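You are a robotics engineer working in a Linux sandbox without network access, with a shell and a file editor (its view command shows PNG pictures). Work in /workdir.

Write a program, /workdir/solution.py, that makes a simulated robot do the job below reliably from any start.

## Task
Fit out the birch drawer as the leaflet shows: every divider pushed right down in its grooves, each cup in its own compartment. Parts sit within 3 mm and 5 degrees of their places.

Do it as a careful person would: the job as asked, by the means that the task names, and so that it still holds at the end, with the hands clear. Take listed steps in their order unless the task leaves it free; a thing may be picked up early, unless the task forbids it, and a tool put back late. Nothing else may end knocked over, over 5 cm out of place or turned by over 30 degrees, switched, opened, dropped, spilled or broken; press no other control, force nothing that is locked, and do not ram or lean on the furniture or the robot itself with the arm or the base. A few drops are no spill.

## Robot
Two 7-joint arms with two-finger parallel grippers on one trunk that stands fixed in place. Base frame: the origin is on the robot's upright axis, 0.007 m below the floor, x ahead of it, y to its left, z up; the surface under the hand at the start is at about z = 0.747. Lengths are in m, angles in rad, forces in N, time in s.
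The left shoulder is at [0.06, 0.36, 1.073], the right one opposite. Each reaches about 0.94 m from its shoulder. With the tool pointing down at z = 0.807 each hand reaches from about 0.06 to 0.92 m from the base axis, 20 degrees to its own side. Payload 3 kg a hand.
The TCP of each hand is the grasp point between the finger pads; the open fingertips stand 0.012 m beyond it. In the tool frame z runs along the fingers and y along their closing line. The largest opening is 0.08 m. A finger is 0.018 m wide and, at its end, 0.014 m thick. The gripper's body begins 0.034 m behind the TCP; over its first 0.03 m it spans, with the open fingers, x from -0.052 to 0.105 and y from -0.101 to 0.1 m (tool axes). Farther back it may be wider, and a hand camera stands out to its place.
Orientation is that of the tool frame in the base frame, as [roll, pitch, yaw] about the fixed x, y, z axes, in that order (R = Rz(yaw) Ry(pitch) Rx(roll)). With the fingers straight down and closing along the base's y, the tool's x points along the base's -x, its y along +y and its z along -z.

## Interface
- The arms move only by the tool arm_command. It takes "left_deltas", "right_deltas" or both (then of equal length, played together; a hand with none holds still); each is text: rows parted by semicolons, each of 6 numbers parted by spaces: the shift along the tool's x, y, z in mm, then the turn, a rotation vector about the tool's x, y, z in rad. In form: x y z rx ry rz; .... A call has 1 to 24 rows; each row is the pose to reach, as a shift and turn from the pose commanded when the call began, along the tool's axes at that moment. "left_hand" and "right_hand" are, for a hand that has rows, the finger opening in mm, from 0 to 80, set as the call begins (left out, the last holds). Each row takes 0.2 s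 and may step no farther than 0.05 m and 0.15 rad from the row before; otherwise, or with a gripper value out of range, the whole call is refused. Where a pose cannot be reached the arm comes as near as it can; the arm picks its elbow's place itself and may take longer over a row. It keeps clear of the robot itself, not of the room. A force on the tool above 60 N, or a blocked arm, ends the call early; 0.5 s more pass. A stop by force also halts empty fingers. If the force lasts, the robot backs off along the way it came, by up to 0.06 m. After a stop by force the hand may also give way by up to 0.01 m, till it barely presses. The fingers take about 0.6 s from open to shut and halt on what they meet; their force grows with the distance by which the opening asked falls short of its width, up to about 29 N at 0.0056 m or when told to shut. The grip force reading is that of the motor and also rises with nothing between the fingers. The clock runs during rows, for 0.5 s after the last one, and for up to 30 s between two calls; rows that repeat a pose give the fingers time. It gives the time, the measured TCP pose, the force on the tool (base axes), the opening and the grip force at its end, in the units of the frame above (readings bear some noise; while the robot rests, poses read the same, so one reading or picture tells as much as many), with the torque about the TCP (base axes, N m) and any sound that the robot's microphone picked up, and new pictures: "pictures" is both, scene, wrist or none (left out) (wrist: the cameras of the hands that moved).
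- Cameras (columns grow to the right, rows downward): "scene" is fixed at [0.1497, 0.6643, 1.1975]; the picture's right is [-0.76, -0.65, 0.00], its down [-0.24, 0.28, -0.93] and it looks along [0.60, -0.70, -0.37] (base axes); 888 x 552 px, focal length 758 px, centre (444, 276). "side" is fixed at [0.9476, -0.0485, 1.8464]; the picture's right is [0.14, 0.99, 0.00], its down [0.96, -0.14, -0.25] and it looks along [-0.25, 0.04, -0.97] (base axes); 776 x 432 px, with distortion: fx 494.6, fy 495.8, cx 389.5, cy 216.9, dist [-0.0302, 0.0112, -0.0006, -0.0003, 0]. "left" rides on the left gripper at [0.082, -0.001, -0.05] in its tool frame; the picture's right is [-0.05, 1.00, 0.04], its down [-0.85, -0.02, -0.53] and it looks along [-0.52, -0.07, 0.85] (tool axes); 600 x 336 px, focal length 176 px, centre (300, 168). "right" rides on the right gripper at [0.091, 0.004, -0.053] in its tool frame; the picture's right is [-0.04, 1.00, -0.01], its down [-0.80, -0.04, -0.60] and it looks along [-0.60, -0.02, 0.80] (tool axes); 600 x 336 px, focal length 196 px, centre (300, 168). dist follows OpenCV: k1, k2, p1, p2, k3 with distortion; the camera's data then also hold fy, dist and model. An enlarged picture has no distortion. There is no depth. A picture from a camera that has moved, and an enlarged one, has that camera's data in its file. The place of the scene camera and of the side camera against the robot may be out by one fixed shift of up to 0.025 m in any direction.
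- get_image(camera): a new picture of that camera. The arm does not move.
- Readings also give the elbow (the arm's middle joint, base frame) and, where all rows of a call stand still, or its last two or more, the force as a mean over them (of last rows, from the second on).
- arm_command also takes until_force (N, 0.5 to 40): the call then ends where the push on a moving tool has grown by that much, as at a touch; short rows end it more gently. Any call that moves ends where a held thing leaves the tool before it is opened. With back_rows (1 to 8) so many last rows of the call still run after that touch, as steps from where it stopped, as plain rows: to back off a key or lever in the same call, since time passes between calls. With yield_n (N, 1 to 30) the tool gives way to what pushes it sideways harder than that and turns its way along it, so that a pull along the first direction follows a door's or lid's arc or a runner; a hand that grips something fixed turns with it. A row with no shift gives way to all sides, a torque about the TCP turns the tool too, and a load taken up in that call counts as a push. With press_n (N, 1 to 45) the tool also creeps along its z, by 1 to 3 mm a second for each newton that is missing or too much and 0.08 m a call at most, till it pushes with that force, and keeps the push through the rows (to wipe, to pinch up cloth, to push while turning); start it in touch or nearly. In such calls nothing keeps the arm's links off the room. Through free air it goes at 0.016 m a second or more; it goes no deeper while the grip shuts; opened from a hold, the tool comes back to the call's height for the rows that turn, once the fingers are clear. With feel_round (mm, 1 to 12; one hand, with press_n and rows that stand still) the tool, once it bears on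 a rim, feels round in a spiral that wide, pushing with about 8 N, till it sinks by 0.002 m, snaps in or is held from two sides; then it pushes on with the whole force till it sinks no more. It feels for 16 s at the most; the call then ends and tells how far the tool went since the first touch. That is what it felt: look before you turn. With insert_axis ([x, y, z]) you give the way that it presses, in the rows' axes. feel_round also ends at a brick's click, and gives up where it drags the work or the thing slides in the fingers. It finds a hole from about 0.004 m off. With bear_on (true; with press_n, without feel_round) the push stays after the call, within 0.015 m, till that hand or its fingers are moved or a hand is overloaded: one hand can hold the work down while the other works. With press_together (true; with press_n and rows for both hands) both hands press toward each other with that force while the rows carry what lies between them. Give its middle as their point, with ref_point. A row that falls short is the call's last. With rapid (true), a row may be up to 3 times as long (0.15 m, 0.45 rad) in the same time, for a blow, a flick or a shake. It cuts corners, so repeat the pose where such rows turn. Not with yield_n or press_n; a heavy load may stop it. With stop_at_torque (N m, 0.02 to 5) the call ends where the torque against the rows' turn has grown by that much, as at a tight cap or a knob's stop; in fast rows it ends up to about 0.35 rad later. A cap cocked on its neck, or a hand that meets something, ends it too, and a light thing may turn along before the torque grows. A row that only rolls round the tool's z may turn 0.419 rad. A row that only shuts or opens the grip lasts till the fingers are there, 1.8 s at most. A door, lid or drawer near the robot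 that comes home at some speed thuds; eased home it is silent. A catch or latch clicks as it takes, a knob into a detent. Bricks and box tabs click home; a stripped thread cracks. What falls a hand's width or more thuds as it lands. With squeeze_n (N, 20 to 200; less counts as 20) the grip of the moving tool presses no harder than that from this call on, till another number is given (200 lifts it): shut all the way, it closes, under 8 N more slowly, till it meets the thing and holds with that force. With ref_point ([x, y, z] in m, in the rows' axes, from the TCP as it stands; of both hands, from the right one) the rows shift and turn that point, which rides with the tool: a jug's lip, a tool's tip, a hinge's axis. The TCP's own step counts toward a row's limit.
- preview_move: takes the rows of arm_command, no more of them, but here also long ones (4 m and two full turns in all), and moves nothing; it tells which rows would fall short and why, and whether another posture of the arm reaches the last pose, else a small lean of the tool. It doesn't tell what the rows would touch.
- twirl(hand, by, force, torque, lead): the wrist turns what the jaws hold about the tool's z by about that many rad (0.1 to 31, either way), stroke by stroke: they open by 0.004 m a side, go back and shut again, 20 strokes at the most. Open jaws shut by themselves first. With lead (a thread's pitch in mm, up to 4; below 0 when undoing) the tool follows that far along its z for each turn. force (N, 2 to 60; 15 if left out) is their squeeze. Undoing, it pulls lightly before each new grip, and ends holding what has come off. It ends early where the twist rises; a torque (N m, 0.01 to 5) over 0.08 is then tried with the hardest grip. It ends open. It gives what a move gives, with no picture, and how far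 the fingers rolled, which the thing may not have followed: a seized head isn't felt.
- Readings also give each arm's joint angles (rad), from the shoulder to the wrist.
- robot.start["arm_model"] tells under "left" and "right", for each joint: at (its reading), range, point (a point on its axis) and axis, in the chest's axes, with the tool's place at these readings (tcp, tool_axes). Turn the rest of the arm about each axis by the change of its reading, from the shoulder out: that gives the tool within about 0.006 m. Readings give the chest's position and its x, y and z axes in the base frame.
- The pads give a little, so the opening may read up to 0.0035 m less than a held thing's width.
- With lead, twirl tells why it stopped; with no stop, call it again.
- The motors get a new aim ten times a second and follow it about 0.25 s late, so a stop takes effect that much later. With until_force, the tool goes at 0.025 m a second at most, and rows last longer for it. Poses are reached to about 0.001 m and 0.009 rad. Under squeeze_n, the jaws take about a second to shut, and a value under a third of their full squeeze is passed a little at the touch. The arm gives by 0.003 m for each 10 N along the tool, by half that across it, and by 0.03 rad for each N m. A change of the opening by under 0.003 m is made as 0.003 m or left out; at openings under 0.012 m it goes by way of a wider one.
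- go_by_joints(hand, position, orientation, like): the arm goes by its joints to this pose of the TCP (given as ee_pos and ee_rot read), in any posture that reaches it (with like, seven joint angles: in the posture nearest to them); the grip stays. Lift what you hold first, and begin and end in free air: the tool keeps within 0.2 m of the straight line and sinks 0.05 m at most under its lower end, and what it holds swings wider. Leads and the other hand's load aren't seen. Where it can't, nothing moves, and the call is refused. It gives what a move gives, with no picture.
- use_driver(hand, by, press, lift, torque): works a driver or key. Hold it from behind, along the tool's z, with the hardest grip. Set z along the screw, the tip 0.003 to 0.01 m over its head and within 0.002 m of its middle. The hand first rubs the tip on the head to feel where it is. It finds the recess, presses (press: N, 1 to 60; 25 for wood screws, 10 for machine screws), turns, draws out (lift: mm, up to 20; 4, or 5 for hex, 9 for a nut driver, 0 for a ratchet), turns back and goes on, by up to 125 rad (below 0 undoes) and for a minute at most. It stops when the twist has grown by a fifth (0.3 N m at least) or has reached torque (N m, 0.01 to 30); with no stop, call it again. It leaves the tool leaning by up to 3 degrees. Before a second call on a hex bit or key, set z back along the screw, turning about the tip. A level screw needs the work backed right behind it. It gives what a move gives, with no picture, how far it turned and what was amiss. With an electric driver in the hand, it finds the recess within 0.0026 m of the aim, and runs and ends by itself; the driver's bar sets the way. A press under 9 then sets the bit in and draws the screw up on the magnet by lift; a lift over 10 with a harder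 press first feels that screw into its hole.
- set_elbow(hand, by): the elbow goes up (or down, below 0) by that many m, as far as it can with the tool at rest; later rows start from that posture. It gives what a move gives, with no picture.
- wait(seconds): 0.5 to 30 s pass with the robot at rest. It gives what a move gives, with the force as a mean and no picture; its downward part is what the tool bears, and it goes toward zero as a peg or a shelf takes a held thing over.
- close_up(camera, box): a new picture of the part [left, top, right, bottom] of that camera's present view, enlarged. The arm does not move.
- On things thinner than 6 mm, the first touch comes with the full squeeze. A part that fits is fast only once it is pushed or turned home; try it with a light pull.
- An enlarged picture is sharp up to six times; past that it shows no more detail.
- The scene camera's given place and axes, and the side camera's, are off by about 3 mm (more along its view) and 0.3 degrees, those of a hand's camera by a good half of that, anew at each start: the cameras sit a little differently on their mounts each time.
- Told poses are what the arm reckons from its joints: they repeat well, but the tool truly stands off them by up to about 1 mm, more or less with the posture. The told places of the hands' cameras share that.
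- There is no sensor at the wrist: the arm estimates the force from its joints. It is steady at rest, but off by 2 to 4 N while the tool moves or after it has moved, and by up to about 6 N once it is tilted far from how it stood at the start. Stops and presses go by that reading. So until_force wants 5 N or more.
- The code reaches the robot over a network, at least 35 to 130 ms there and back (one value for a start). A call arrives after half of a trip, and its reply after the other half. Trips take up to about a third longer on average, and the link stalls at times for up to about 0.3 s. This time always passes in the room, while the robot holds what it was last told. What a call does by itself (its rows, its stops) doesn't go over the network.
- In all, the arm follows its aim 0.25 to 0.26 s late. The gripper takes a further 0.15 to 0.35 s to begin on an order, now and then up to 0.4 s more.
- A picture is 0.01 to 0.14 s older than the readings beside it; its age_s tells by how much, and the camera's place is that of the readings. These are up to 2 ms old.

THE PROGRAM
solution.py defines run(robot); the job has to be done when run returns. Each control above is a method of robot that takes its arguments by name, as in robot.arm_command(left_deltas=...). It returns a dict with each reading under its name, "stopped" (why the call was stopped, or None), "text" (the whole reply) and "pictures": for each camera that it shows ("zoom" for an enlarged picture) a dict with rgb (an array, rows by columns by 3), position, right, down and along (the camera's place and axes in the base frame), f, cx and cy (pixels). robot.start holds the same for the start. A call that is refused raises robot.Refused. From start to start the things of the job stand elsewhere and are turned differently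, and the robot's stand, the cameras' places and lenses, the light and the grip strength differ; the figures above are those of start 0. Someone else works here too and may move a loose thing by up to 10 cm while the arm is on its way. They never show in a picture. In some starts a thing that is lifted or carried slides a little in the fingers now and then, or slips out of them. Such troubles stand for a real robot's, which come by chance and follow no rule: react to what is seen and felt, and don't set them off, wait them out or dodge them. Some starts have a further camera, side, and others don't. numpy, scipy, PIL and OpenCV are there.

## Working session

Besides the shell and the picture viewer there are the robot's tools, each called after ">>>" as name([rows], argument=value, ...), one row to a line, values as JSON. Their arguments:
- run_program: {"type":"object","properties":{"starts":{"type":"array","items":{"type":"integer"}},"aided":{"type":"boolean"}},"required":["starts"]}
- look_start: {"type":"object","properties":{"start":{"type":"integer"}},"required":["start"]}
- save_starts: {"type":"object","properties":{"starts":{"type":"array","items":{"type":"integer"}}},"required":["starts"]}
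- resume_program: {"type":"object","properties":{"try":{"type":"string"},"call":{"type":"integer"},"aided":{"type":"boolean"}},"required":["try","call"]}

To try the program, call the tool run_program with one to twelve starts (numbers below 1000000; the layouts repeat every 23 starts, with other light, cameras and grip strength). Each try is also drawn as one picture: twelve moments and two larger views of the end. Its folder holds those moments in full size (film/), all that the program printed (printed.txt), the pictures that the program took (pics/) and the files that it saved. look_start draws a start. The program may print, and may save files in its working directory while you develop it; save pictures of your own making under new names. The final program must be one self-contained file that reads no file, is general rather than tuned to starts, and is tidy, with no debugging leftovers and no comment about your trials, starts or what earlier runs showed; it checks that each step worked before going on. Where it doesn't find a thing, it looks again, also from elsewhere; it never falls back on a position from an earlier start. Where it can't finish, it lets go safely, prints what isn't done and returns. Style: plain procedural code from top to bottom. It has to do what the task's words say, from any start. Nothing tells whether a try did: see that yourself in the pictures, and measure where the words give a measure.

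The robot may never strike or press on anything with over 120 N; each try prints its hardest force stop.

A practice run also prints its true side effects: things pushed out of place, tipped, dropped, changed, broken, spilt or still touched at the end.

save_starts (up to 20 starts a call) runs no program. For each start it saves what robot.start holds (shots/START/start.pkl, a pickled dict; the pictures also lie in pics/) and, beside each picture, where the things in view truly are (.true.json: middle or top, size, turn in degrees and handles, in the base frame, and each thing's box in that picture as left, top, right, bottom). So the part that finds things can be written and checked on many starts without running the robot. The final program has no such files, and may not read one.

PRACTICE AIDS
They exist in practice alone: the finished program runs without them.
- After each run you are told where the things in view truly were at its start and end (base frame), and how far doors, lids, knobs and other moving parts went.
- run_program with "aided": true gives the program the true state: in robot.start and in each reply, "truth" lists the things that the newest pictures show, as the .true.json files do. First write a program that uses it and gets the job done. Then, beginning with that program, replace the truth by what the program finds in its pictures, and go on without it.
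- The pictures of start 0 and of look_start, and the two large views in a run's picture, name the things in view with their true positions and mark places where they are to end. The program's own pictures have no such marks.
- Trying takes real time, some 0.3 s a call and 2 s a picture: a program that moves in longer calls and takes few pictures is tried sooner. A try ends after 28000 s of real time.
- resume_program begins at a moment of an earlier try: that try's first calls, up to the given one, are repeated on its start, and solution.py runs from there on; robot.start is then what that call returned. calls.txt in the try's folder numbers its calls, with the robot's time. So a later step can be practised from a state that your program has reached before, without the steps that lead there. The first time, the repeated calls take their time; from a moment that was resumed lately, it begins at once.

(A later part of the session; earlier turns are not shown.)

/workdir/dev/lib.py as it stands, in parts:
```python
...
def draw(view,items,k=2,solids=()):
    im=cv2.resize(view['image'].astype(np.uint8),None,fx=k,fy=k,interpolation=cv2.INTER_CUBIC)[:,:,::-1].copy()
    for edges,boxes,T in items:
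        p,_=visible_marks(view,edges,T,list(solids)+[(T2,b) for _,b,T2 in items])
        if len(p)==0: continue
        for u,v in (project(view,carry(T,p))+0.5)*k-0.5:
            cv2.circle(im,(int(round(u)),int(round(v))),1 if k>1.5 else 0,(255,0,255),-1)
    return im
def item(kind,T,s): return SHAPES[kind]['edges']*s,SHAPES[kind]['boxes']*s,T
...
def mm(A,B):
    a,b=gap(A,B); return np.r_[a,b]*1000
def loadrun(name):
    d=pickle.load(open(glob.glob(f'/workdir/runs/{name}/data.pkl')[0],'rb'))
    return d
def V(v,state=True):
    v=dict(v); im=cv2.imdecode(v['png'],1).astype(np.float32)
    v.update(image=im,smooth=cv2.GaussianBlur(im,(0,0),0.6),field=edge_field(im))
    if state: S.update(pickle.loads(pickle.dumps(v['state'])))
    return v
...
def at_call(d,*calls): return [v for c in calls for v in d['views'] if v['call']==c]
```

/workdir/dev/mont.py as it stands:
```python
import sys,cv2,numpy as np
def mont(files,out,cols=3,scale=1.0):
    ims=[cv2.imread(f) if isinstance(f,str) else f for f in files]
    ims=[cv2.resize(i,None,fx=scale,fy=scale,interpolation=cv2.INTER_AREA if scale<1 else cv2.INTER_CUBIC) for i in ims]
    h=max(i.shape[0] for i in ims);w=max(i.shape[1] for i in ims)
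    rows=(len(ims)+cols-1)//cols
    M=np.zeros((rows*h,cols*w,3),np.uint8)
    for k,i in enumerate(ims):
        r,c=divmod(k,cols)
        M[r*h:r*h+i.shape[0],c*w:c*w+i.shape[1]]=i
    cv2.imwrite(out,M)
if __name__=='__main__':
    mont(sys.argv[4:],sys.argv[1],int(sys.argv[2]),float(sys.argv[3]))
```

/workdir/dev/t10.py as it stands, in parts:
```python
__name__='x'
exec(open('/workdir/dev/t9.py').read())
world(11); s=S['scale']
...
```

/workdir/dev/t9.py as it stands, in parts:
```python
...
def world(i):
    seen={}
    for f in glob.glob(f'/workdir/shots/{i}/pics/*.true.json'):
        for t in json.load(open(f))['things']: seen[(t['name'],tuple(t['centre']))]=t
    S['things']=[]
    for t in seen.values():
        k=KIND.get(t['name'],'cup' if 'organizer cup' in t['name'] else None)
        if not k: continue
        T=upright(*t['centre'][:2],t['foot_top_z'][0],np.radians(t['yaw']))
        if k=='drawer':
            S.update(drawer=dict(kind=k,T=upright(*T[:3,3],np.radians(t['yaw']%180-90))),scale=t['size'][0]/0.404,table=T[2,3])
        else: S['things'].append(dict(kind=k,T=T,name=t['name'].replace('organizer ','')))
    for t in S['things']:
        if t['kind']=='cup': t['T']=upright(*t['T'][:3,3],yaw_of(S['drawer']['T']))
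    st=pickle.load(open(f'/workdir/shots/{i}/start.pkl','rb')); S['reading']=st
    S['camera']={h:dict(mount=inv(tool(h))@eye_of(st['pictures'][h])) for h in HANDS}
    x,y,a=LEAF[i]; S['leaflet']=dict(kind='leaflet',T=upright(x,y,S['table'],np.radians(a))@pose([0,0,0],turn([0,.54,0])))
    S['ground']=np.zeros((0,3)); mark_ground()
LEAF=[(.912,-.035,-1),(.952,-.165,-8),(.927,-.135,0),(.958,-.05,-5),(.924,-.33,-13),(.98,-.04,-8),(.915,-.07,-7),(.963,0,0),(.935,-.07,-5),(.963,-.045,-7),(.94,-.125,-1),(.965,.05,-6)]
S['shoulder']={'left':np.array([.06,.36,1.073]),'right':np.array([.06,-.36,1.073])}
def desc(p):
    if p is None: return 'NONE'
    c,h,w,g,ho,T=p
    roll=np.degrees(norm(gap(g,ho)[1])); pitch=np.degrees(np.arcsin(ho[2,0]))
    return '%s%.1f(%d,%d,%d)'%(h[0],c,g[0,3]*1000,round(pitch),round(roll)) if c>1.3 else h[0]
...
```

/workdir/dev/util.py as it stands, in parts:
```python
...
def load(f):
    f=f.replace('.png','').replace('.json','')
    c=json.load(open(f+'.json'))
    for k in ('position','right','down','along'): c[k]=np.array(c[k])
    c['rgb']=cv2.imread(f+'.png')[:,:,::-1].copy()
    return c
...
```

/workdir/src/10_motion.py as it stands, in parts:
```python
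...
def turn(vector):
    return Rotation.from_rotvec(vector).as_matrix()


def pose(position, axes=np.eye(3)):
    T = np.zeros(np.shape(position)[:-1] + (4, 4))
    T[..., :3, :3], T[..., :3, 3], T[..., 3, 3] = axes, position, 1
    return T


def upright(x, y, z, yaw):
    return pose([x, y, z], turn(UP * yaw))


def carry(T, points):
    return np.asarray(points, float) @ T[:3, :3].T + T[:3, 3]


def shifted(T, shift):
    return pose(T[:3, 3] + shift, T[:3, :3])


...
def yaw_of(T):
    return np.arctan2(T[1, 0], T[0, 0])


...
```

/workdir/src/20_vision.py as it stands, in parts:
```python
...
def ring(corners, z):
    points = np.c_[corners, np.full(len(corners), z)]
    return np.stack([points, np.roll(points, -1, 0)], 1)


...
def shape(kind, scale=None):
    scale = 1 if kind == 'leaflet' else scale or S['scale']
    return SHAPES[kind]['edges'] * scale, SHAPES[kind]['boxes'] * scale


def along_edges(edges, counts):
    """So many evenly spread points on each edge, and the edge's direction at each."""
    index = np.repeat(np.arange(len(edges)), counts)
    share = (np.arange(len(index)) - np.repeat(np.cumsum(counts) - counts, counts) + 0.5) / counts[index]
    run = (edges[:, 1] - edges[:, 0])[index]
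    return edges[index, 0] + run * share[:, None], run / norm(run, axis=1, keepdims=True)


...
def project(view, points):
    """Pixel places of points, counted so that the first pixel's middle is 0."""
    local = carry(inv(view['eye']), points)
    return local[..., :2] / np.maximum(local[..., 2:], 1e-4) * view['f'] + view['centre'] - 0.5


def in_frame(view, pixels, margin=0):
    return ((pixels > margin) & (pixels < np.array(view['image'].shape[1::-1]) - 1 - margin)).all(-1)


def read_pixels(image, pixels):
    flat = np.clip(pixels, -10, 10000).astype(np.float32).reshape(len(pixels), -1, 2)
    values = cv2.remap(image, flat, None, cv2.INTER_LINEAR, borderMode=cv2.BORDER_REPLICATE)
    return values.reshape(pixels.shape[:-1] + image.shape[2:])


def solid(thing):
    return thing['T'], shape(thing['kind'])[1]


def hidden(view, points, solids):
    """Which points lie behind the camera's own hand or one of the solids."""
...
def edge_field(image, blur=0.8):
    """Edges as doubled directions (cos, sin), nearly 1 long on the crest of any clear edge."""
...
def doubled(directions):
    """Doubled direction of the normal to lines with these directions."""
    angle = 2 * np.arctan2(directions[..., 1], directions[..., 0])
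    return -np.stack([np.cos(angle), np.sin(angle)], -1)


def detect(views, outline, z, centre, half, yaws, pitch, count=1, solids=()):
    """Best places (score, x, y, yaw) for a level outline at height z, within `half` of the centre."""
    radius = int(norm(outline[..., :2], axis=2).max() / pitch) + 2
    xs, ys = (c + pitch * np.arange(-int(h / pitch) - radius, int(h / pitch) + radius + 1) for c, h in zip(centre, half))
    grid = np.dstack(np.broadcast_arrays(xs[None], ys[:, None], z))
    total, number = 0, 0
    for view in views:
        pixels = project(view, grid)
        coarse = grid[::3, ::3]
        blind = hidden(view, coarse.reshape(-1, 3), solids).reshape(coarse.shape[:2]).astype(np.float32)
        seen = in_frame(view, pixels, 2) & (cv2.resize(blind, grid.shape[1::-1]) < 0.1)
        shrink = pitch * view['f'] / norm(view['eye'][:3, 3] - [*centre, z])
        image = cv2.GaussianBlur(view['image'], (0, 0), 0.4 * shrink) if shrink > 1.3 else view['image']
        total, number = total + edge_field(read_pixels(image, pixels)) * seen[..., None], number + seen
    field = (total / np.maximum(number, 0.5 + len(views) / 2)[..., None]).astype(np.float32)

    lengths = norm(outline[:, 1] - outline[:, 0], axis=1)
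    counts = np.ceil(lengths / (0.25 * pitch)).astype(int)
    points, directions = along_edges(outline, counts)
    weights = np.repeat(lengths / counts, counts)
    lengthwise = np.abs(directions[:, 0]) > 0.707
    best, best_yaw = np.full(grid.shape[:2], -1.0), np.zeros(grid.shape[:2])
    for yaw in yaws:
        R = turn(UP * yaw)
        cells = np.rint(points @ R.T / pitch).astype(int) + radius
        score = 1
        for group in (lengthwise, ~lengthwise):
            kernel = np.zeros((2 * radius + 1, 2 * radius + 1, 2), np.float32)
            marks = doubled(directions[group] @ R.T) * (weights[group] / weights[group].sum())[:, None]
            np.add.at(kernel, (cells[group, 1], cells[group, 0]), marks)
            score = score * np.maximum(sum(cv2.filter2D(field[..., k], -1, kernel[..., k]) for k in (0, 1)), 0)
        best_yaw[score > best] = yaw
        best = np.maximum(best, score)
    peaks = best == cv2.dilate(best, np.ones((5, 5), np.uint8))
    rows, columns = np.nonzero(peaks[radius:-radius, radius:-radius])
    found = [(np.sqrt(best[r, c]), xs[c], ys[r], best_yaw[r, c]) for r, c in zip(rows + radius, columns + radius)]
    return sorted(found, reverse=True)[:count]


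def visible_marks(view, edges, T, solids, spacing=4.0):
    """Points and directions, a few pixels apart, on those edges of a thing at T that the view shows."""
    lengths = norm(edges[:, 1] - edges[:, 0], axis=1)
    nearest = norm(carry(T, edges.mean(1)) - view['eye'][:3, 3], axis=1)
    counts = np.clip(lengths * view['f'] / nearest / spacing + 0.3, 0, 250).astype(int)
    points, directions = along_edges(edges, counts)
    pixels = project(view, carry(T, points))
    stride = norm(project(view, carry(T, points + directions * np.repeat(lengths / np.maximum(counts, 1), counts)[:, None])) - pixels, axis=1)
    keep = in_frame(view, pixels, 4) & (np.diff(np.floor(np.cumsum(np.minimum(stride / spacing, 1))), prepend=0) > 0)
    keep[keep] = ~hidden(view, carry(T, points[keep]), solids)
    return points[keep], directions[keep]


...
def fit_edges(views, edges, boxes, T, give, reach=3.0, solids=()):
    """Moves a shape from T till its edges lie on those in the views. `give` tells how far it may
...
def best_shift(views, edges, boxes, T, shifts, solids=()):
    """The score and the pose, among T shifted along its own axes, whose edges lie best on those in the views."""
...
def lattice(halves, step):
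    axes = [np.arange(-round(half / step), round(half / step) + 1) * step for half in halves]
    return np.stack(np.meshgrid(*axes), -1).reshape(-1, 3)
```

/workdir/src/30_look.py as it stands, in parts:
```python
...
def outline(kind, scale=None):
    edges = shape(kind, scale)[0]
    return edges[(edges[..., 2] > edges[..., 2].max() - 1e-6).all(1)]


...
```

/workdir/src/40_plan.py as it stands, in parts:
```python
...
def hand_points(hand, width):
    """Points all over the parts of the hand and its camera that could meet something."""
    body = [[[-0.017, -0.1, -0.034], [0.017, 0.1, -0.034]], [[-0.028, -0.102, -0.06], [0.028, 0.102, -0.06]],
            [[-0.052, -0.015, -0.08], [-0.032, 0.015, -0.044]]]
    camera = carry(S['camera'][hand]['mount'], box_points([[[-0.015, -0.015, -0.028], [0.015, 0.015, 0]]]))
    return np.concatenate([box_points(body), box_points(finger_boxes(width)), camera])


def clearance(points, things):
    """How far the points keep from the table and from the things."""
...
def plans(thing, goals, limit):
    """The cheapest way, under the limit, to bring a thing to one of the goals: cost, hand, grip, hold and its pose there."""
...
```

View /workdir/dev/b1.png

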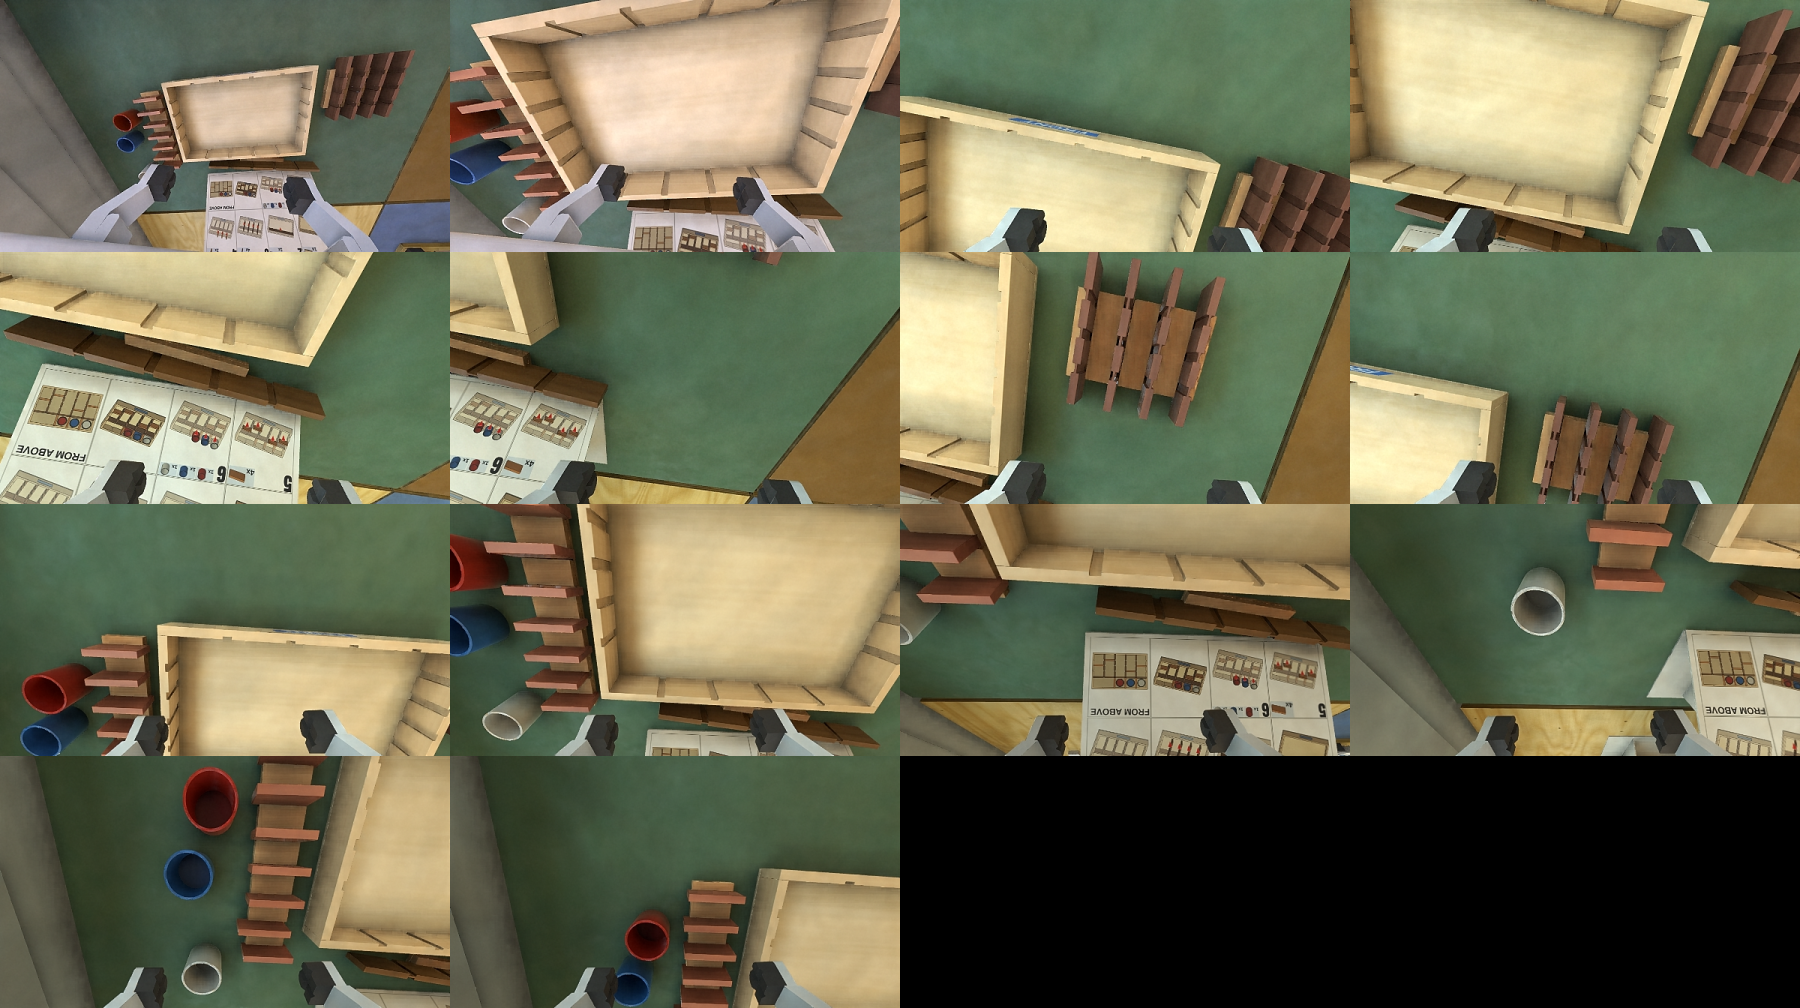

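```bash
cd /workdir && cat > dev/t20.py <<'E'
exec(open('/workdir/dev/lib.py').read())
for f in sorted(glob.glob('/workdir/runs/012*/data.pkl')):
    d=pickle.load(open(f,'rb'))
    sv=[V(v) for v in d['views'] if v['by']=='survey_views']
    s=S['scale']; true=S['things']; print(f[-17:-9])
    for kind,n,step in (('cup',3,180),('short',7,5),('grooved',4,2),('rail',1,1)):
        t0=time.time()
        z0=S['table']+(0 if kind=='cup' else RACK_FLOOR*s); o=outline(kind)
        c=detect(sv,o,z0+o[0,0,2],(0.68,S['drawer']['T'][1,3]),(0.34,0.58),np.radians(np.arange(0,180,step)),0.0015,count=n+12,solids=[solid(S['drawer'])])
        t1=time.time(); out=[]
        for sc,x,y,a in c:
            T=upright(x,y,z0,a)
            near=sorted(sv,key=lambda v:norm(v['eye'][:2,3]-[x,y]))[:6]
            T,_,sh=fit_edges(near,*shape(kind),T,[0.002,0.002,0,0,0,0.03,0],solids=[solid(S['drawer'])])
            sc2=best_shift(near,*shape(kind),T,np.zeros((1,3)),[solid(S['drawer'])])[0]
            err=min(norm(t['T'][:2,3]-T[:2,3]) for t in true if t['kind']==kind)*1000
            out.append('%s%d/%d/%d'%('*' if err<3 else '(%d)'%err,sc*100,sh*100,sc2*100))
        print('  ',kind,'%.0f+%.0fs'%(t1-t0,time.time()-t1),' '.join(out[:n+4]))
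E
python3 dev/t20.py
```

```text
_start23
   cup 3+0s *25/98/0 *21/93/0 *9/98/0 (267)8/33/0 (277)7/28/0 (562)7/38/0 (240)6/23/0
   short 4+0s *37/80/54 *37/86/60 *36/85/59 *35/86/57 (445)24/86/50 *22/88/63 *22/76/53 (597)18/80/41 *18/87/56 (559)17/73/40 (175)16/74/47
   grooved 9+1s *17/89/49 *13/90/46 *13/86/45 *11/86/45 (501)9/38/16 (504)7/34/12 (11)7/42/11 (588)6/39/17
   rail 16+1s *16/86/53 (215)6/34/5 (215)6/34/7 (173)6/32/6 (279)6/34/6
_start24
   cup 2+0s *23/79/0 *15/99/0 *14/91/0 (17)10/36/0 (10)8/39/0 (588)8/25/0 (161)5/31/0
   short 4+0s *36/81/50 *34/78/46 *31/81/51 *30/86/50 *28/77/53 *27/77/55 (430)20/76/54 (597)20/73/42 *19/88/54 (645)17/70/36 (5)17/35/19
   grooved 7+1s *18/84/43 *17/84/47 *17/85/47 *14/79/38 (5)9/45/18 (500)9/40/12 (501)8/36/8 (505)7/41/10
   rail 24+1s *10/78/48 (4)8/46/24 (244)6/21/8 (285)6/14/3 (417)6/29/9
_start25
   cup 3+0s *30/96/0 *19/91/0 *19/91/0 (231)9/35/0 (9)8/29/0 (240)7/31/0 (573)7/33/0
   short 5+0s *36/80/56 *35/80/59 *33/81/56 *33/83/55 *32/85/58 *30/78/52 *21/94/66 (7)19/36/22 (630)19/80/41 (671)19/76/38 (635)19/85/41
   grooved 10+1s *19/86/44 *18/85/42 *16/85/42 *15/89/39 (528)9/38/16 (533)8/37/15 (528)8/35/12 (13)8/45/12
   rail 18+1s (527)6/29/14 (500)6/22/8 *6/67/39 (511)6/23/9 (571)5/24/13
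_start26
   cup 3+0s *34/96/0 *29/99/0 *17/88/0 (170)8/36/0 (460)8/40/0 (52)7/25/0 (56)6/31/0
   short 5+0s *39/88/60 *37/83/58 *36/82/58 *29/82/58 *28/87/60 *19/83/62 (5)19/46/22 (4)18/43/24 *17/92/62 (402)17/48/13 (533)15/53/24
   grooved 10+1s *17/87/46 *17/86/49 *14/82/46 (455)11/41/15 *10/79/43 (452)9/46/17 (457)9/38/10 (37)8/60/30
   rail 18+1s *10/88/52 (314)6/13/5 (224)6/37/16 (272)6/18/4 (522)5/30/12
_start27
   cup 3+0s *21/99/0 *17/100/0 *17/94/0 (8)12/62/0 (551)8/33/0 (539)7/31/0 (537)7/36/0
   short 5+0s *36/94/56 *32/87/52 *32/88/51 *29/89/53 *24/85/58 *22/91/51 *17/88/52 (445)16/48/14 (442)15/49/12 (412)15/48/16 (6)14/56/26
   grooved 10+1s *10/64/30 *10/68/33 *9/63/34 (530)9/47/12 (5)9/51/23 *8/60/29 (534)7/51/16 (625)6/39/13
   rail 18+1s *10/88/52 (3)7/47/19 (411)5/31/7 (413)5/39/10 (483)5/40/20
_start29
   cup 3+0s *25/96/0 *14/95/0 *10/94/0 (257)7/33/0 (265)7/38/0 (609)6/24/0 (255)6/31/0
   short 5+0s *37/88/59 *34/81/53 *32/86/60 *31/90/62 *30/91/63 *29/87/64 *22/90/65 (4)19/54/29 (5)18/48/20 (418)17/91/54 (5)17/45/23
   grooved 10+1s *18/82/50 *14/81/43 *14/82/46 *12/75/41 (561)9/40/15 (565)8/37/11 (10)7/31/12 (561)7/46/21
   rail 19+1s *13/86/48 (5)7/42/18 (516)6/26/15 (493)6/32/17 (431)6/38/18
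_start34
   cup 3+0s *35/94/0 *32/94/0 *28/97/0 (11)13/51/0 (281)6/57/0 (57)6/32/0 (578)6/38/0
   short 4+0s *43/89/55 *42/86/56 *41/88/60 *38/90/58 *36/83/52 *25/92/61 (193)22/88/54 *21/88/55 (193)17/42/20 (441)17/56/13 (440)17/54/16
   grooved 8+1s *15/86/46 *13/90/51 *12/86/39 (535)10/46/13 *9/79/39 (540)9/53/16 (542)8/44/14 (536)8/43/12
   rail 28+1s *13/86/49 (4)10/47/18 (586)7/32/16 (15)7/36/9 (565)6/32/12
```

```bash
cd /workdir && python3 - <<'E'
import re
p='src/20_vision.py'; s=open(p).read()
s=s.replace("counts = np.clip(lengths * view['f'] / nearest / spacing + 0.3, 0, 250).astype(int)","counts = np.clip(lengths * view['f'] / nearest / spacing + 0.3, 1, 250).astype(int)")
a=s.index('def detect('); b=s.index('def visible_marks')
s=s[:a]+'''def detect(views, outline, z, centre, half, yaws, pitch, count=1, solids=()):
    """Best places (score, x, y, yaw) for a level outline at height z, within `half` of the centre."""
    radius = int(norm(outline[..., :2], axis=2).max() / pitch) + 2
    xs, ys = (c + pitch * np.arange(-int(h / pitch) - radius, int(h / pitch) + radius + 1) for c, h in zip(centre, half))
    grid = np.dstack(np.broadcast_arrays(xs[None], ys[:, None], z))
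    total, number = 0, 0.2
    for view in views:
        pixels, rays = project(view, grid), view['eye'][:3, 3] - grid
        coarse = grid[::3, ::3]
        seen = in_frame(view, pixels[::3, ::3], 4)
        seen[seen] = ~hidden(view, coarse[seen], solids)
        weight = (cv2.resize(seen.astype(np.float32), grid.shape[1::-1]) > 0.9) * (rays[..., 2] / norm(rays, axis=2)) ** 4
        shrink = pitch * view['f'] / rays[0, 0, 2]
        image = cv2.GaussianBlur(view['image'], (0, 0), 0.3 * shrink) if shrink > 1.3 else view['image']
        total, number = total + edge_field(read_pixels(image, pixels), 0.6) * weight[..., None], number + weight
    field = (total / number).astype(np.float32)

    lengths = norm(outline[:, 1] - outline[:, 0], axis=1)
    counts = np.ceil(lengths / (0.25 * pitch)).astype(int)
    points, directions = along_edges(outline, counts)
    weights = np.repeat(lengths / counts, counts)
    lengthwise = np.abs(directions[:, 0]) > 0.707
    best, best_yaw = np.full(grid.shape[:2], -1.0), np.zeros(grid.shape[:2])
    for yaw in yaws:
        R = turn(UP * yaw)
        cells = np.rint(points @ R.T / pitch).astype(int) + radius
        score = 1
        for group in (lengthwise, ~lengthwise):
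            kernel = np.zeros((2 * radius + 1, 2 * radius + 1, 2), np.float32)
            marks = doubled(directions[group] @ R.T) * (weights[group] / weights[group].sum())[:, None]
            np.add.at(kernel, (cells[group, 1], cells[group, 0]), marks)
            score = score * np.maximum(cv2.matchTemplate(field, kernel, cv2.TM_CCORR) + 0.02, 0)
        if yaw == yaws[0]:
            best, best_yaw = score, np.full(score.shape, yaw)
        best_yaw[score > best] = yaw
        best = np.maximum(best, score)
    rows, columns = np.nonzero(best == cv2.dilate(best, np.ones((5, 5), np.uint8)))
    order = np.argsort(-best[rows, columns])[:count]
    return [(np.sqrt(best[r, c]), xs[c + radius], ys[r + radius], best_yaw[r, c]) for r, c in zip(rows[order], columns[order])]


'''.replace("    best, best_yaw = np.full(grid.shape[:2], -1.0), np.zeros(grid.shape[:2])\n","    best, best_yaw = np.zeros((2, len(ys) - 2 * radius, len(xs) - 2 * radius))\n").replace("""        if yaw == yaws[0]:
            best, best_yaw = score, np.full(score.shape, yaw)
""","")+s[b:]
open(p,'w').write(s)
E
sed -i 's/0.0015,count/0.002,count/; s/out\[:n+4\]/out[:n+2]/' dev/t20.py; python3 dev/t20.py
```

```text
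_start23Traceback (most recent call last):
  File "/workdir/dev/t20.py", line 9, in <module>
    c=detect(sv,o,z0+o[0,0,2],(0.68,S['drawer']['T'][1,3]),(0.34,0.58),np.radians(np.arange(0,180,step)),0.002,count=n+12,solids=[solid(S['drawer'])])
  File "/workdir/src/20_vision.py", line 166, in detect
    field = (total / number).astype(np.float32)
             ~~~~~~^~~~~~~~
ValueError: operands could not be broadcast together with shapes (611,371,2) (611,371) 
```

```bash
cd /workdir && sed -i 's|field = (total / number).astype|field = (total / number[..., None]).astype|' src/20_vision.py; python3 dev/t20.py
```

```text
_start23
   cup 1+0s *50/89/70 *50/91/69 *29/98/63 (12)20/31/25 (560)20/41/11
   short 2+0s *58/86/60 *57/81/55 *54/87/56 *54/76/53 *53/85/59 *52/90/63 *51/85/57 (176)32/46/16 (173)31/40/23
   grooved 3+1s *33/88/48 *25/90/45 *22/87/44 (3)17/53/18 (501)14/37/14 (586)14/28/8
   rail 5+1s *16/86/52 (495)13/24/15 (215)13/34/6
_start24
   cup 1+0s *55/65/52 *55/81/57 *41/80/55 (17)32/31/23 (253)14/39/8
   short 2+0s *56/89/54 *55/78/46 *54/86/50 *53/81/50 *53/81/51 *52/77/55 *48/77/53 (269)34/58/33 (4)32/49/28
   grooved 3+1s *31/84/47 *29/84/42 *28/78/37 *26/84/47 (500)16/40/11 (501)15/38/9
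   rail 6+1s *22/78/46 (10)18/47/25 (85)14/39/21
_start25
   cup 1+0s *48/84/62 *44/80/61 *43/84/60 (12)29/25/21 (12)25/26/22
   short 2+0s *57/83/55 *56/79/55 *53/79/59 *52/81/56 *51/85/58 *51/94/66 *50/78/52 (15)40/37/21 (9)34/43/26
   grooved 3+1s *28/88/39 *27/87/43 *26/85/41 *24/85/42 (528)16/39/14 (528)15/34/12
   rail 6+1s (429)13/41/16 (9)13/43/17 (233)12/17/7
_start26
   cup 1+0s *60/90/71 *55/98/68 *39/89/64 (170)19/35/10 (459)17/32/9
   short 2+0s *63/82/58 *60/87/60 *59/83/62 *54/83/58 *53/88/60 *53/92/62 *51/82/58 (402)35/43/15 (23)29/60/29
   grooved 3+1s *35/77/42 *27/87/46 *27/85/48 (3)16/50/19 (37)15/55/26 (455)15/40/16
   rail 6+1s *20/87/50 (259)15/37/17 (189)14/23/5
_start27
   cup 1+0s *52/93/72 *46/92/63 *43/85/62 (10)35/42/20 (184)18/41/6
   short 1+0s *58/87/52 *57/91/51 *56/93/56 *55/88/52 *52/88/51 *48/85/58 *40/88/53 (12)30/51/16 (16)29/51/18
   grooved 3+1s *27/68/31 *22/63/30 *20/63/32 *19/60/28 (544)15/52/13 (625)14/38/11
   rail 6+1s *19/88/51 (5)14/46/16 (511)12/35/13
_start29
   cup 1+0s *54/94/68 *45/76/59 *37/88/58 (17)21/33/14 (34)18/30/12
   short 2+0s *51/90/62 *51/87/64 *50/86/60 *49/91/63 *49/88/60 *49/81/53 *48/90/65 (4)32/49/27 (10)31/51/20
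   grooved 3+1s *29/82/48 *27/74/40 *24/81/42 *22/82/46 (561)14/38/13 (565)14/37/11
   rail 6+1s *21/85/48 (517)13/27/14 (78)13/44/18
_start34
   cup 1+0s *58/88/62 *51/89/60 *47/89/57 (16)34/40/22 (12)23/28/14
   short 2+0s *65/89/55 *62/89/58 *58/87/56 *57/88/60 *54/93/61 *53/88/55 *49/83/52 (7)33/56/25 (440)31/51/15
   grooved 3+1s *32/86/46 *29/78/36 *27/86/38 *25/90/52 (540)16/51/16 (535)15/45/12
   rail 6+1s *14/85/47 (564)14/31/13 (586)14/32/16
```

```bash
cd /workdir && cat > dev/t20.py <<'E'
exec(open('/workdir/dev/lib.py').read())
for f in sorted(glob.glob('/workdir/runs/012*/data.pkl')):
    d=pickle.load(open(f,'rb'))
    sv=[V(v) for v in d['views'] if v['by']=='survey_views']
    s=S['scale']; true=S['things']; print(f[-17:-9])
    for kind,n,step in (('grooved',4,1.5),('rail',1,0.6)):
        t0=time.time()
        z0=S['table']+(0 if kind=='cup' else RACK_FLOOR*s); o=ring(np.array([[-1,-1],[1,-1],[1,1],[-1,1]])*[LENGTH[kind]/2,THICK/2],HEIGHT)*s
        c=detect(sv,o,z0+o[0,0,2],(0.68,S['drawer']['T'][1,3]),(0.34,0.58),np.radians(np.arange(0,180,step)),0.002,count=n+12,solids=[solid(S['drawer'])])
        t1=time.time(); out=[]
        for sc,x,y,a in c:
            T=upright(x,y,z0,a)
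            near=sorted(sv,key=lambda v:norm(v['eye'][:2,3]-[x,y]))[:6]
            T,_,sh=fit_edges(near,*shape(kind),T,[0.002,0.002,0,0,0,0.03,0],solids=[solid(S['drawer'])])
            sc2=best_shift(near,*shape(kind),T,np.zeros((1,3)),[solid(S['drawer'])])[0]
            err=min(norm(t['T'][:2,3]-T[:2,3]) for t in true if t['kind']==kind)*1000
            out.append('%s%d/%d/%d'%('*' if err<3 else '(%d)'%err,sc*100,sh*100,sc2*100))
        print('  ',kind,'%.0f+%.0fs'%(t1-t0,time.time()-t1),' '.join(out[:n+2]))
E
python3 dev/t20.py
```

```text
_start23
   grooved 3+1s *43/88/48 *41/86/45 *40/90/45 *39/87/44 (39)35/39/8 (501)35/37/14
   rail 9+1s *49/86/52 (123)33/28/5 (80)32/36/11
_start24
   grooved 4+1s *49/85/47 *43/84/47 *41/78/37 *41/84/42 (4)30/48/20 (635)30/41/20
   rail 10+1s *37/78/46 (101)34/37/10 (325)28/24/8
_start25
   grooved 3+1s *46/87/43 *40/84/41 *40/88/39 *39/85/42 (622)35/41/17 (647)35/28/13
   rail 9+1s *36/68/37 (350)31/33/13 (150)31/37/13
_start26
   grooved 3+1s *40/85/48 *40/77/42 *39/83/44 *36/87/46 (538)35/34/10 (458)33/36/8
   rail 10+1s *48/87/50 (148)38/38/11 (133)37/34/9
_start27
   grooved 3+1s *38/60/28 *36/63/32 *32/63/29 (628)32/44/11 (170)32/41/12 (533)31/49/12
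   rail 9+1s *43/88/51 (286)34/39/8 (292)34/42/8
_start29
   grooved 4+1s *45/74/40 *43/81/42 *43/82/46 *41/82/48 (671)34/50/20 (682)34/45/19
   rail 9+1s *37/85/48 (142)31/33/13 (148)30/29/9
_start34
   grooved 3+1s *46/78/36 *42/85/46 *42/90/52 *41/86/38 (634)33/32/9 (635)33/38/15
   rail 10+1s (134)38/40/9 (140)36/36/8 *36/85/47
```

```bash
cd /workdir && cat > dev/t21.py <<'E'
exec(open('/workdir/dev/lib.py').read())
ims=[]
for f in sorted(glob.glob('/workdir/runs/012*/data.pkl')):
    d=pickle.load(open(f,'rb'))
    wide=[V(v) for v in d['views'] if v['by']=='find_drawer'][:1]
    sv=[V(v) for v in d['views'] if v['by']=='survey_views']
    t0=time.time()
    views=wide+[sv[2],sv[8]]
    soft=[dict(v,field=cv2.GaussianBlur(v['field'],(0,0),v['f']/150)) for v in views]
    trials=[]
    for yaw in np.radians(np.arange(-25,26,1.5)):
        T=upright(*S['drawer']['T'][:3,3]+[0.3,0,0],yaw)@pose(np.zeros(3),turn([0,LEAFLET_LEAN,0]))
        trials.append(best_shift(soft,*shape('leaflet'),T,lattice([0.14,0.22,0],0.005)@T[:3,:3]))
    trials.sort(key=lambda t:-t[0]); sc,T=trials[0]
    sol=[solid(t) for t in S['things']+[S['drawer']]]
    T2,g,sh=fit_edges(wide+sv,*shape('leaflet'),T,[0.005]*3+[0.02]*3+[0.02],reach=5,solids=sol)
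    print(f[-17:-9],'%.2f'%sc,T[:3,3],np.degrees(yaw_of(T)),T2[:3,3]-[0,0,S['table']],np.degrees(Rotation.from_matrix(T2[:3,:3]).as_euler('xyz')),'%.3f %.2f'%(g,sh),'%.0fs'%(time.time()-t0))
    ims.append(draw(sv[2],[item('leaflet',T2,g)],k=2))
mont(ims,'/workdir/dev/b1.png',4,0.4)
E
python3 dev/t21.py
```

```text
_start23 0.30 [ 0.9217 -0.0427  0.7471] -2.5 [ 0.9201 -0.0433  0.0006] [-1.631  30.8472 -3.11  ] 1.002 0.92 2s
_start24 0.27 [ 0.9568 -0.1518  0.7385] -8.5 [ 0.9555 -0.1515  0.0048] [-0.1333 29.4822 -7.7044] 0.999 0.94 1s
_start25 0.30 [ 0.9231 -0.1103  0.7435] 0.5 [ 0.922  -0.1092  0.0057] [-0.1724 29.9176  0.5105] 0.995 0.66 1s
_start26 0.33 [ 0.9565 -0.0313  0.7355] -5.499999999999999 [ 0.9523 -0.0323  0.0037] [ 0.7364 30.2958 -4.0312] 0.990 0.91 1s
_start27 0.30 [ 0.9325 -0.3063  0.7374] -19.0 [ 0.9321 -0.3074  0.0009] [  0.7948  30.1119 -17.7249] 0.993 0.87 1s
_start29 0.33 [ 0.9321 -0.0617  0.744 ] -7.0 [ 0.9303 -0.0613  0.0018] [ 1.2066 31.7003 -6.5137] 0.994 0.95 1s
_start34 0.30 [0.965  0.0556 0.7463] -5.499999999999999 [0.9647 0.0567 0.002 ] [ 1.2104 31.3054 -4.0783] 1.003 0.81 1s
```

View /workdir/dev/b1.png

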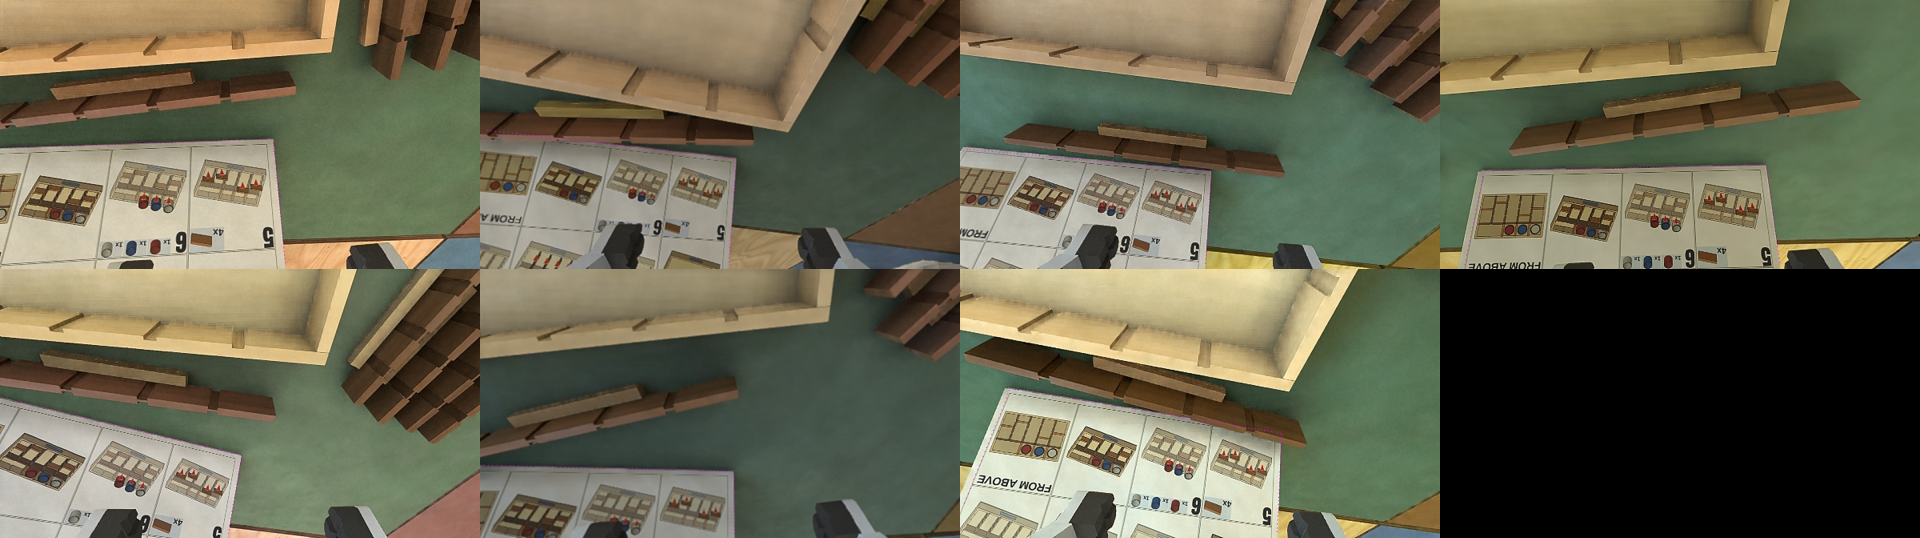

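```bash
cd /workdir && cat > dev/t22.py <<'E'
exec(open('/workdir/dev/lib.py').read())
d=loadrun('012_start25'); v=V(at_call(d,39)[0]); T=v['tool']
D=S['drawer']['T']; print(D[:3,3])
D2,_,sh=fit_edges([v],*shape('drawer'),D,[0.003,0,0.001,0,0,0,0],reach=6); print(mm(D,D2),sh)
p=hand_points('right',v['width']); 
for DD in (D,D2):
    c=[clearance(carry(T,[q]),[dict(kind='drawer',T=DD)]) for q in p]; i=np.argsort(c)[:3]; print(np.array(c)[i],p[i], carry(inv(DD)@T,p[i]))
c=[clearance(carry(T,[q]),[S['leaflet']]) for q in p]; i=np.argsort(c)[:3]; print(np.array(c)[i],p[i])
r=[t for t in S['things'] if t['kind']=='rail'][0]; print((inv(r['T'])@T)[:3,3], v['width'])
E
python3 dev/t22.py
```

```text
[ 0.6281 -0.0353  0.7435]
[-2.0419  0.      0.2756  0.     -0.      0.    ] 0.9411764705882353
[0.0053 0.0055 0.0056] [[-0.017   0.1    -0.034 ]
 [-0.0085  0.1    -0.034 ]
 [ 0.      0.1    -0.034 ]] [[ 0.1376 -0.037   0.0494]
 [ 0.1378 -0.0455  0.0486]
 [ 0.1379 -0.0539  0.0478]]
[0.0073 0.0075 0.0077] [[-0.017   0.1    -0.034 ]
 [-0.0085  0.1    -0.034 ]
 [ 0.      0.1    -0.034 ]] [[ 0.1396 -0.037   0.0491]
 [ 0.1398 -0.0455  0.0483]
 [ 0.14   -0.0539  0.0475]]
[0.0249 0.0255 0.0258] [[ 0.017  -0.1    -0.034 ]
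 [ 0.0085 -0.1    -0.034 ]
 [ 0.0095  0.0283  0.0105]]
[-0.098   0.0003  0.039 ] 0.0275
```

```bash
cd /workdir && python3 - <<'E'
p='src/40_plan.py'; s=open(p).read()
a=s.index('    body = [[[-0.017'); b=s.index('    camera = carry(')
s=s[:a]+'''    body = [[[-0.018, -0.101, -0.032], [0.018, 0.101, -0.032]], [[-0.029, -0.103, -0.056], [0.029, 0.103, -0.056]],
            [[-0.053, -0.016, -0.08], [-0.032, 0.016, -0.043]]]
    body += [[[-0.02, y, -0.095], [0.02, y, -0.04]] for y in (-0.104, 0.104)]
'''+s[b:]
open(p,'w').write(s)
p='dev/t9.py'; s=open(p).read()
s=s.replace("LEAF=[(.912,-.035,-1),(.952,-.165,-8),(.927,-.135,0),(.958,-.05,-5),(.924,-.33,-13),(.98,-.04,-8),(.915,-.07,-7),","LEAF=[(.92,-.043,-2.5),(.954,-.152,-8),(.921,-.11,0.5),(.952,-.032,-5),(.932,-.307,-18),(.98,-.04,-8),(.93,-.061,-7),").replace("(.965,.05,-6)","(.965,.056,-5)")
s=s.replace("np.radians(t['yaw']%180-90)","np.radians(t['yaw']+90)")
open(p,'w').write(s)
E
cat > dev/t23.py <<'E'
__name__='x'
exec(open('/workdir/dev/t9.py').read())
for i in range(12):
    world(i); c=[t for t in S['things'] if t['kind']=='rail'][0]; t0=time.time()
    line='%d rail %s %.0f drawer %s %.0f:'%(i,c['T'][:2,3],np.degrees(yaw_of(c['T'])),S['drawer']['T'][:2,3],np.degrees(yaw_of(S['drawer']['T'])))
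    for dx in (0,0.02,0.02,0.03):
        S['drawer']['T']=shifted(S['drawer']['T'],[-dx,0,0])
        line+=' '+desc(plans(c,[upright(0.42,S['drawer']['T'][1,3],S['table'],np.pi/2)],30))
    print(line,'%.0fs'%(time.time()-t0))
E
python3 dev/t23.py
```

```text
0 rail [0.849 0.003] 94 drawer [0.682 0.014] 2: l8.1(72,-29,3) l7.7(90,-17,3) l8.0(72,-17,6) l7.1(20,-23,11) 1s
1 rail [ 0.9   -0.136] 90 drawer [ 0.692 -0.081] -11: NONE r11.4(-146,0,14) r8.9(-62,0,20) r7.9(-23,0,23) 9s
2 rail [0.873 0.006] 88 drawer [ 0.63  -0.035] -1: r12.4(-158,-11,9) r10.3(-78,-6,20) l13.2(180,-6,11) NONE 18s
3 rail [0.86  0.047] 93 drawer [ 0.667 -0.056] 179: l7.6(55,-6,11) l8.0(75,-17,6) l8.0(75,-17,6) l6.7(21,-6,17) 1s
4 rail [ 0.856 -0.26 ] 81 drawer [ 0.668 -0.221] -4: r1.4(0,-6,0) r1.4(0,-6,0) r1.4(0,-6,0) r1.4(0,-6,0) 1s
5 rail [ 0.871 -0.131] 88 drawer [ 0.7   -0.107] -5: r5.4(0,-11,11) r6.7(0,0,14) r7.5(-72,0,9) r4.8(0,-11,11) 3s
6 rail [ 0.84  -0.038] 100 drawer [0.617 0.023] 3: l7.0(58,-17,6) r6.3(-22,-11,11) NONE r5.1(0,-6,14) 35s
7 rail [ 0.88 -0.02] 84 drawer [0.644 0.011] -170: r11.3(-151,-17,6) r10.9(-130,-17,6) r10.0(-55,-17,17) r10.5(-94,-17,11) 4s
8 rail [ 0.887 -0.006] 79 drawer [ 0.666 -0.002] -8: r10.1(-145,-17,3) r10.1(-145,-17,3) r9.7(-104,-17,9) l14.8(61,0,40) 7s
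9 rail [ 0.878 -0.012] 94 drawer [ 0.666 -0.055] 0: l11.8(163,-23,6) l12.7(186,-11,6) r11.4(-101,-6,20) NONE 15s
10 rail [0.874 0.018] 95 drawer [ 0.646 -0.02 ] -5: l10.7(159,-17,3) l11.2(159,-6,6) l9.6(58,-11,17) NONE 14s
11 rail [0.913 0.08 ] 77 drawer [0.706 0.026] -6: NONE r15.3(-191,-17,9) NONE l19.5(144,0,43) 7s
```

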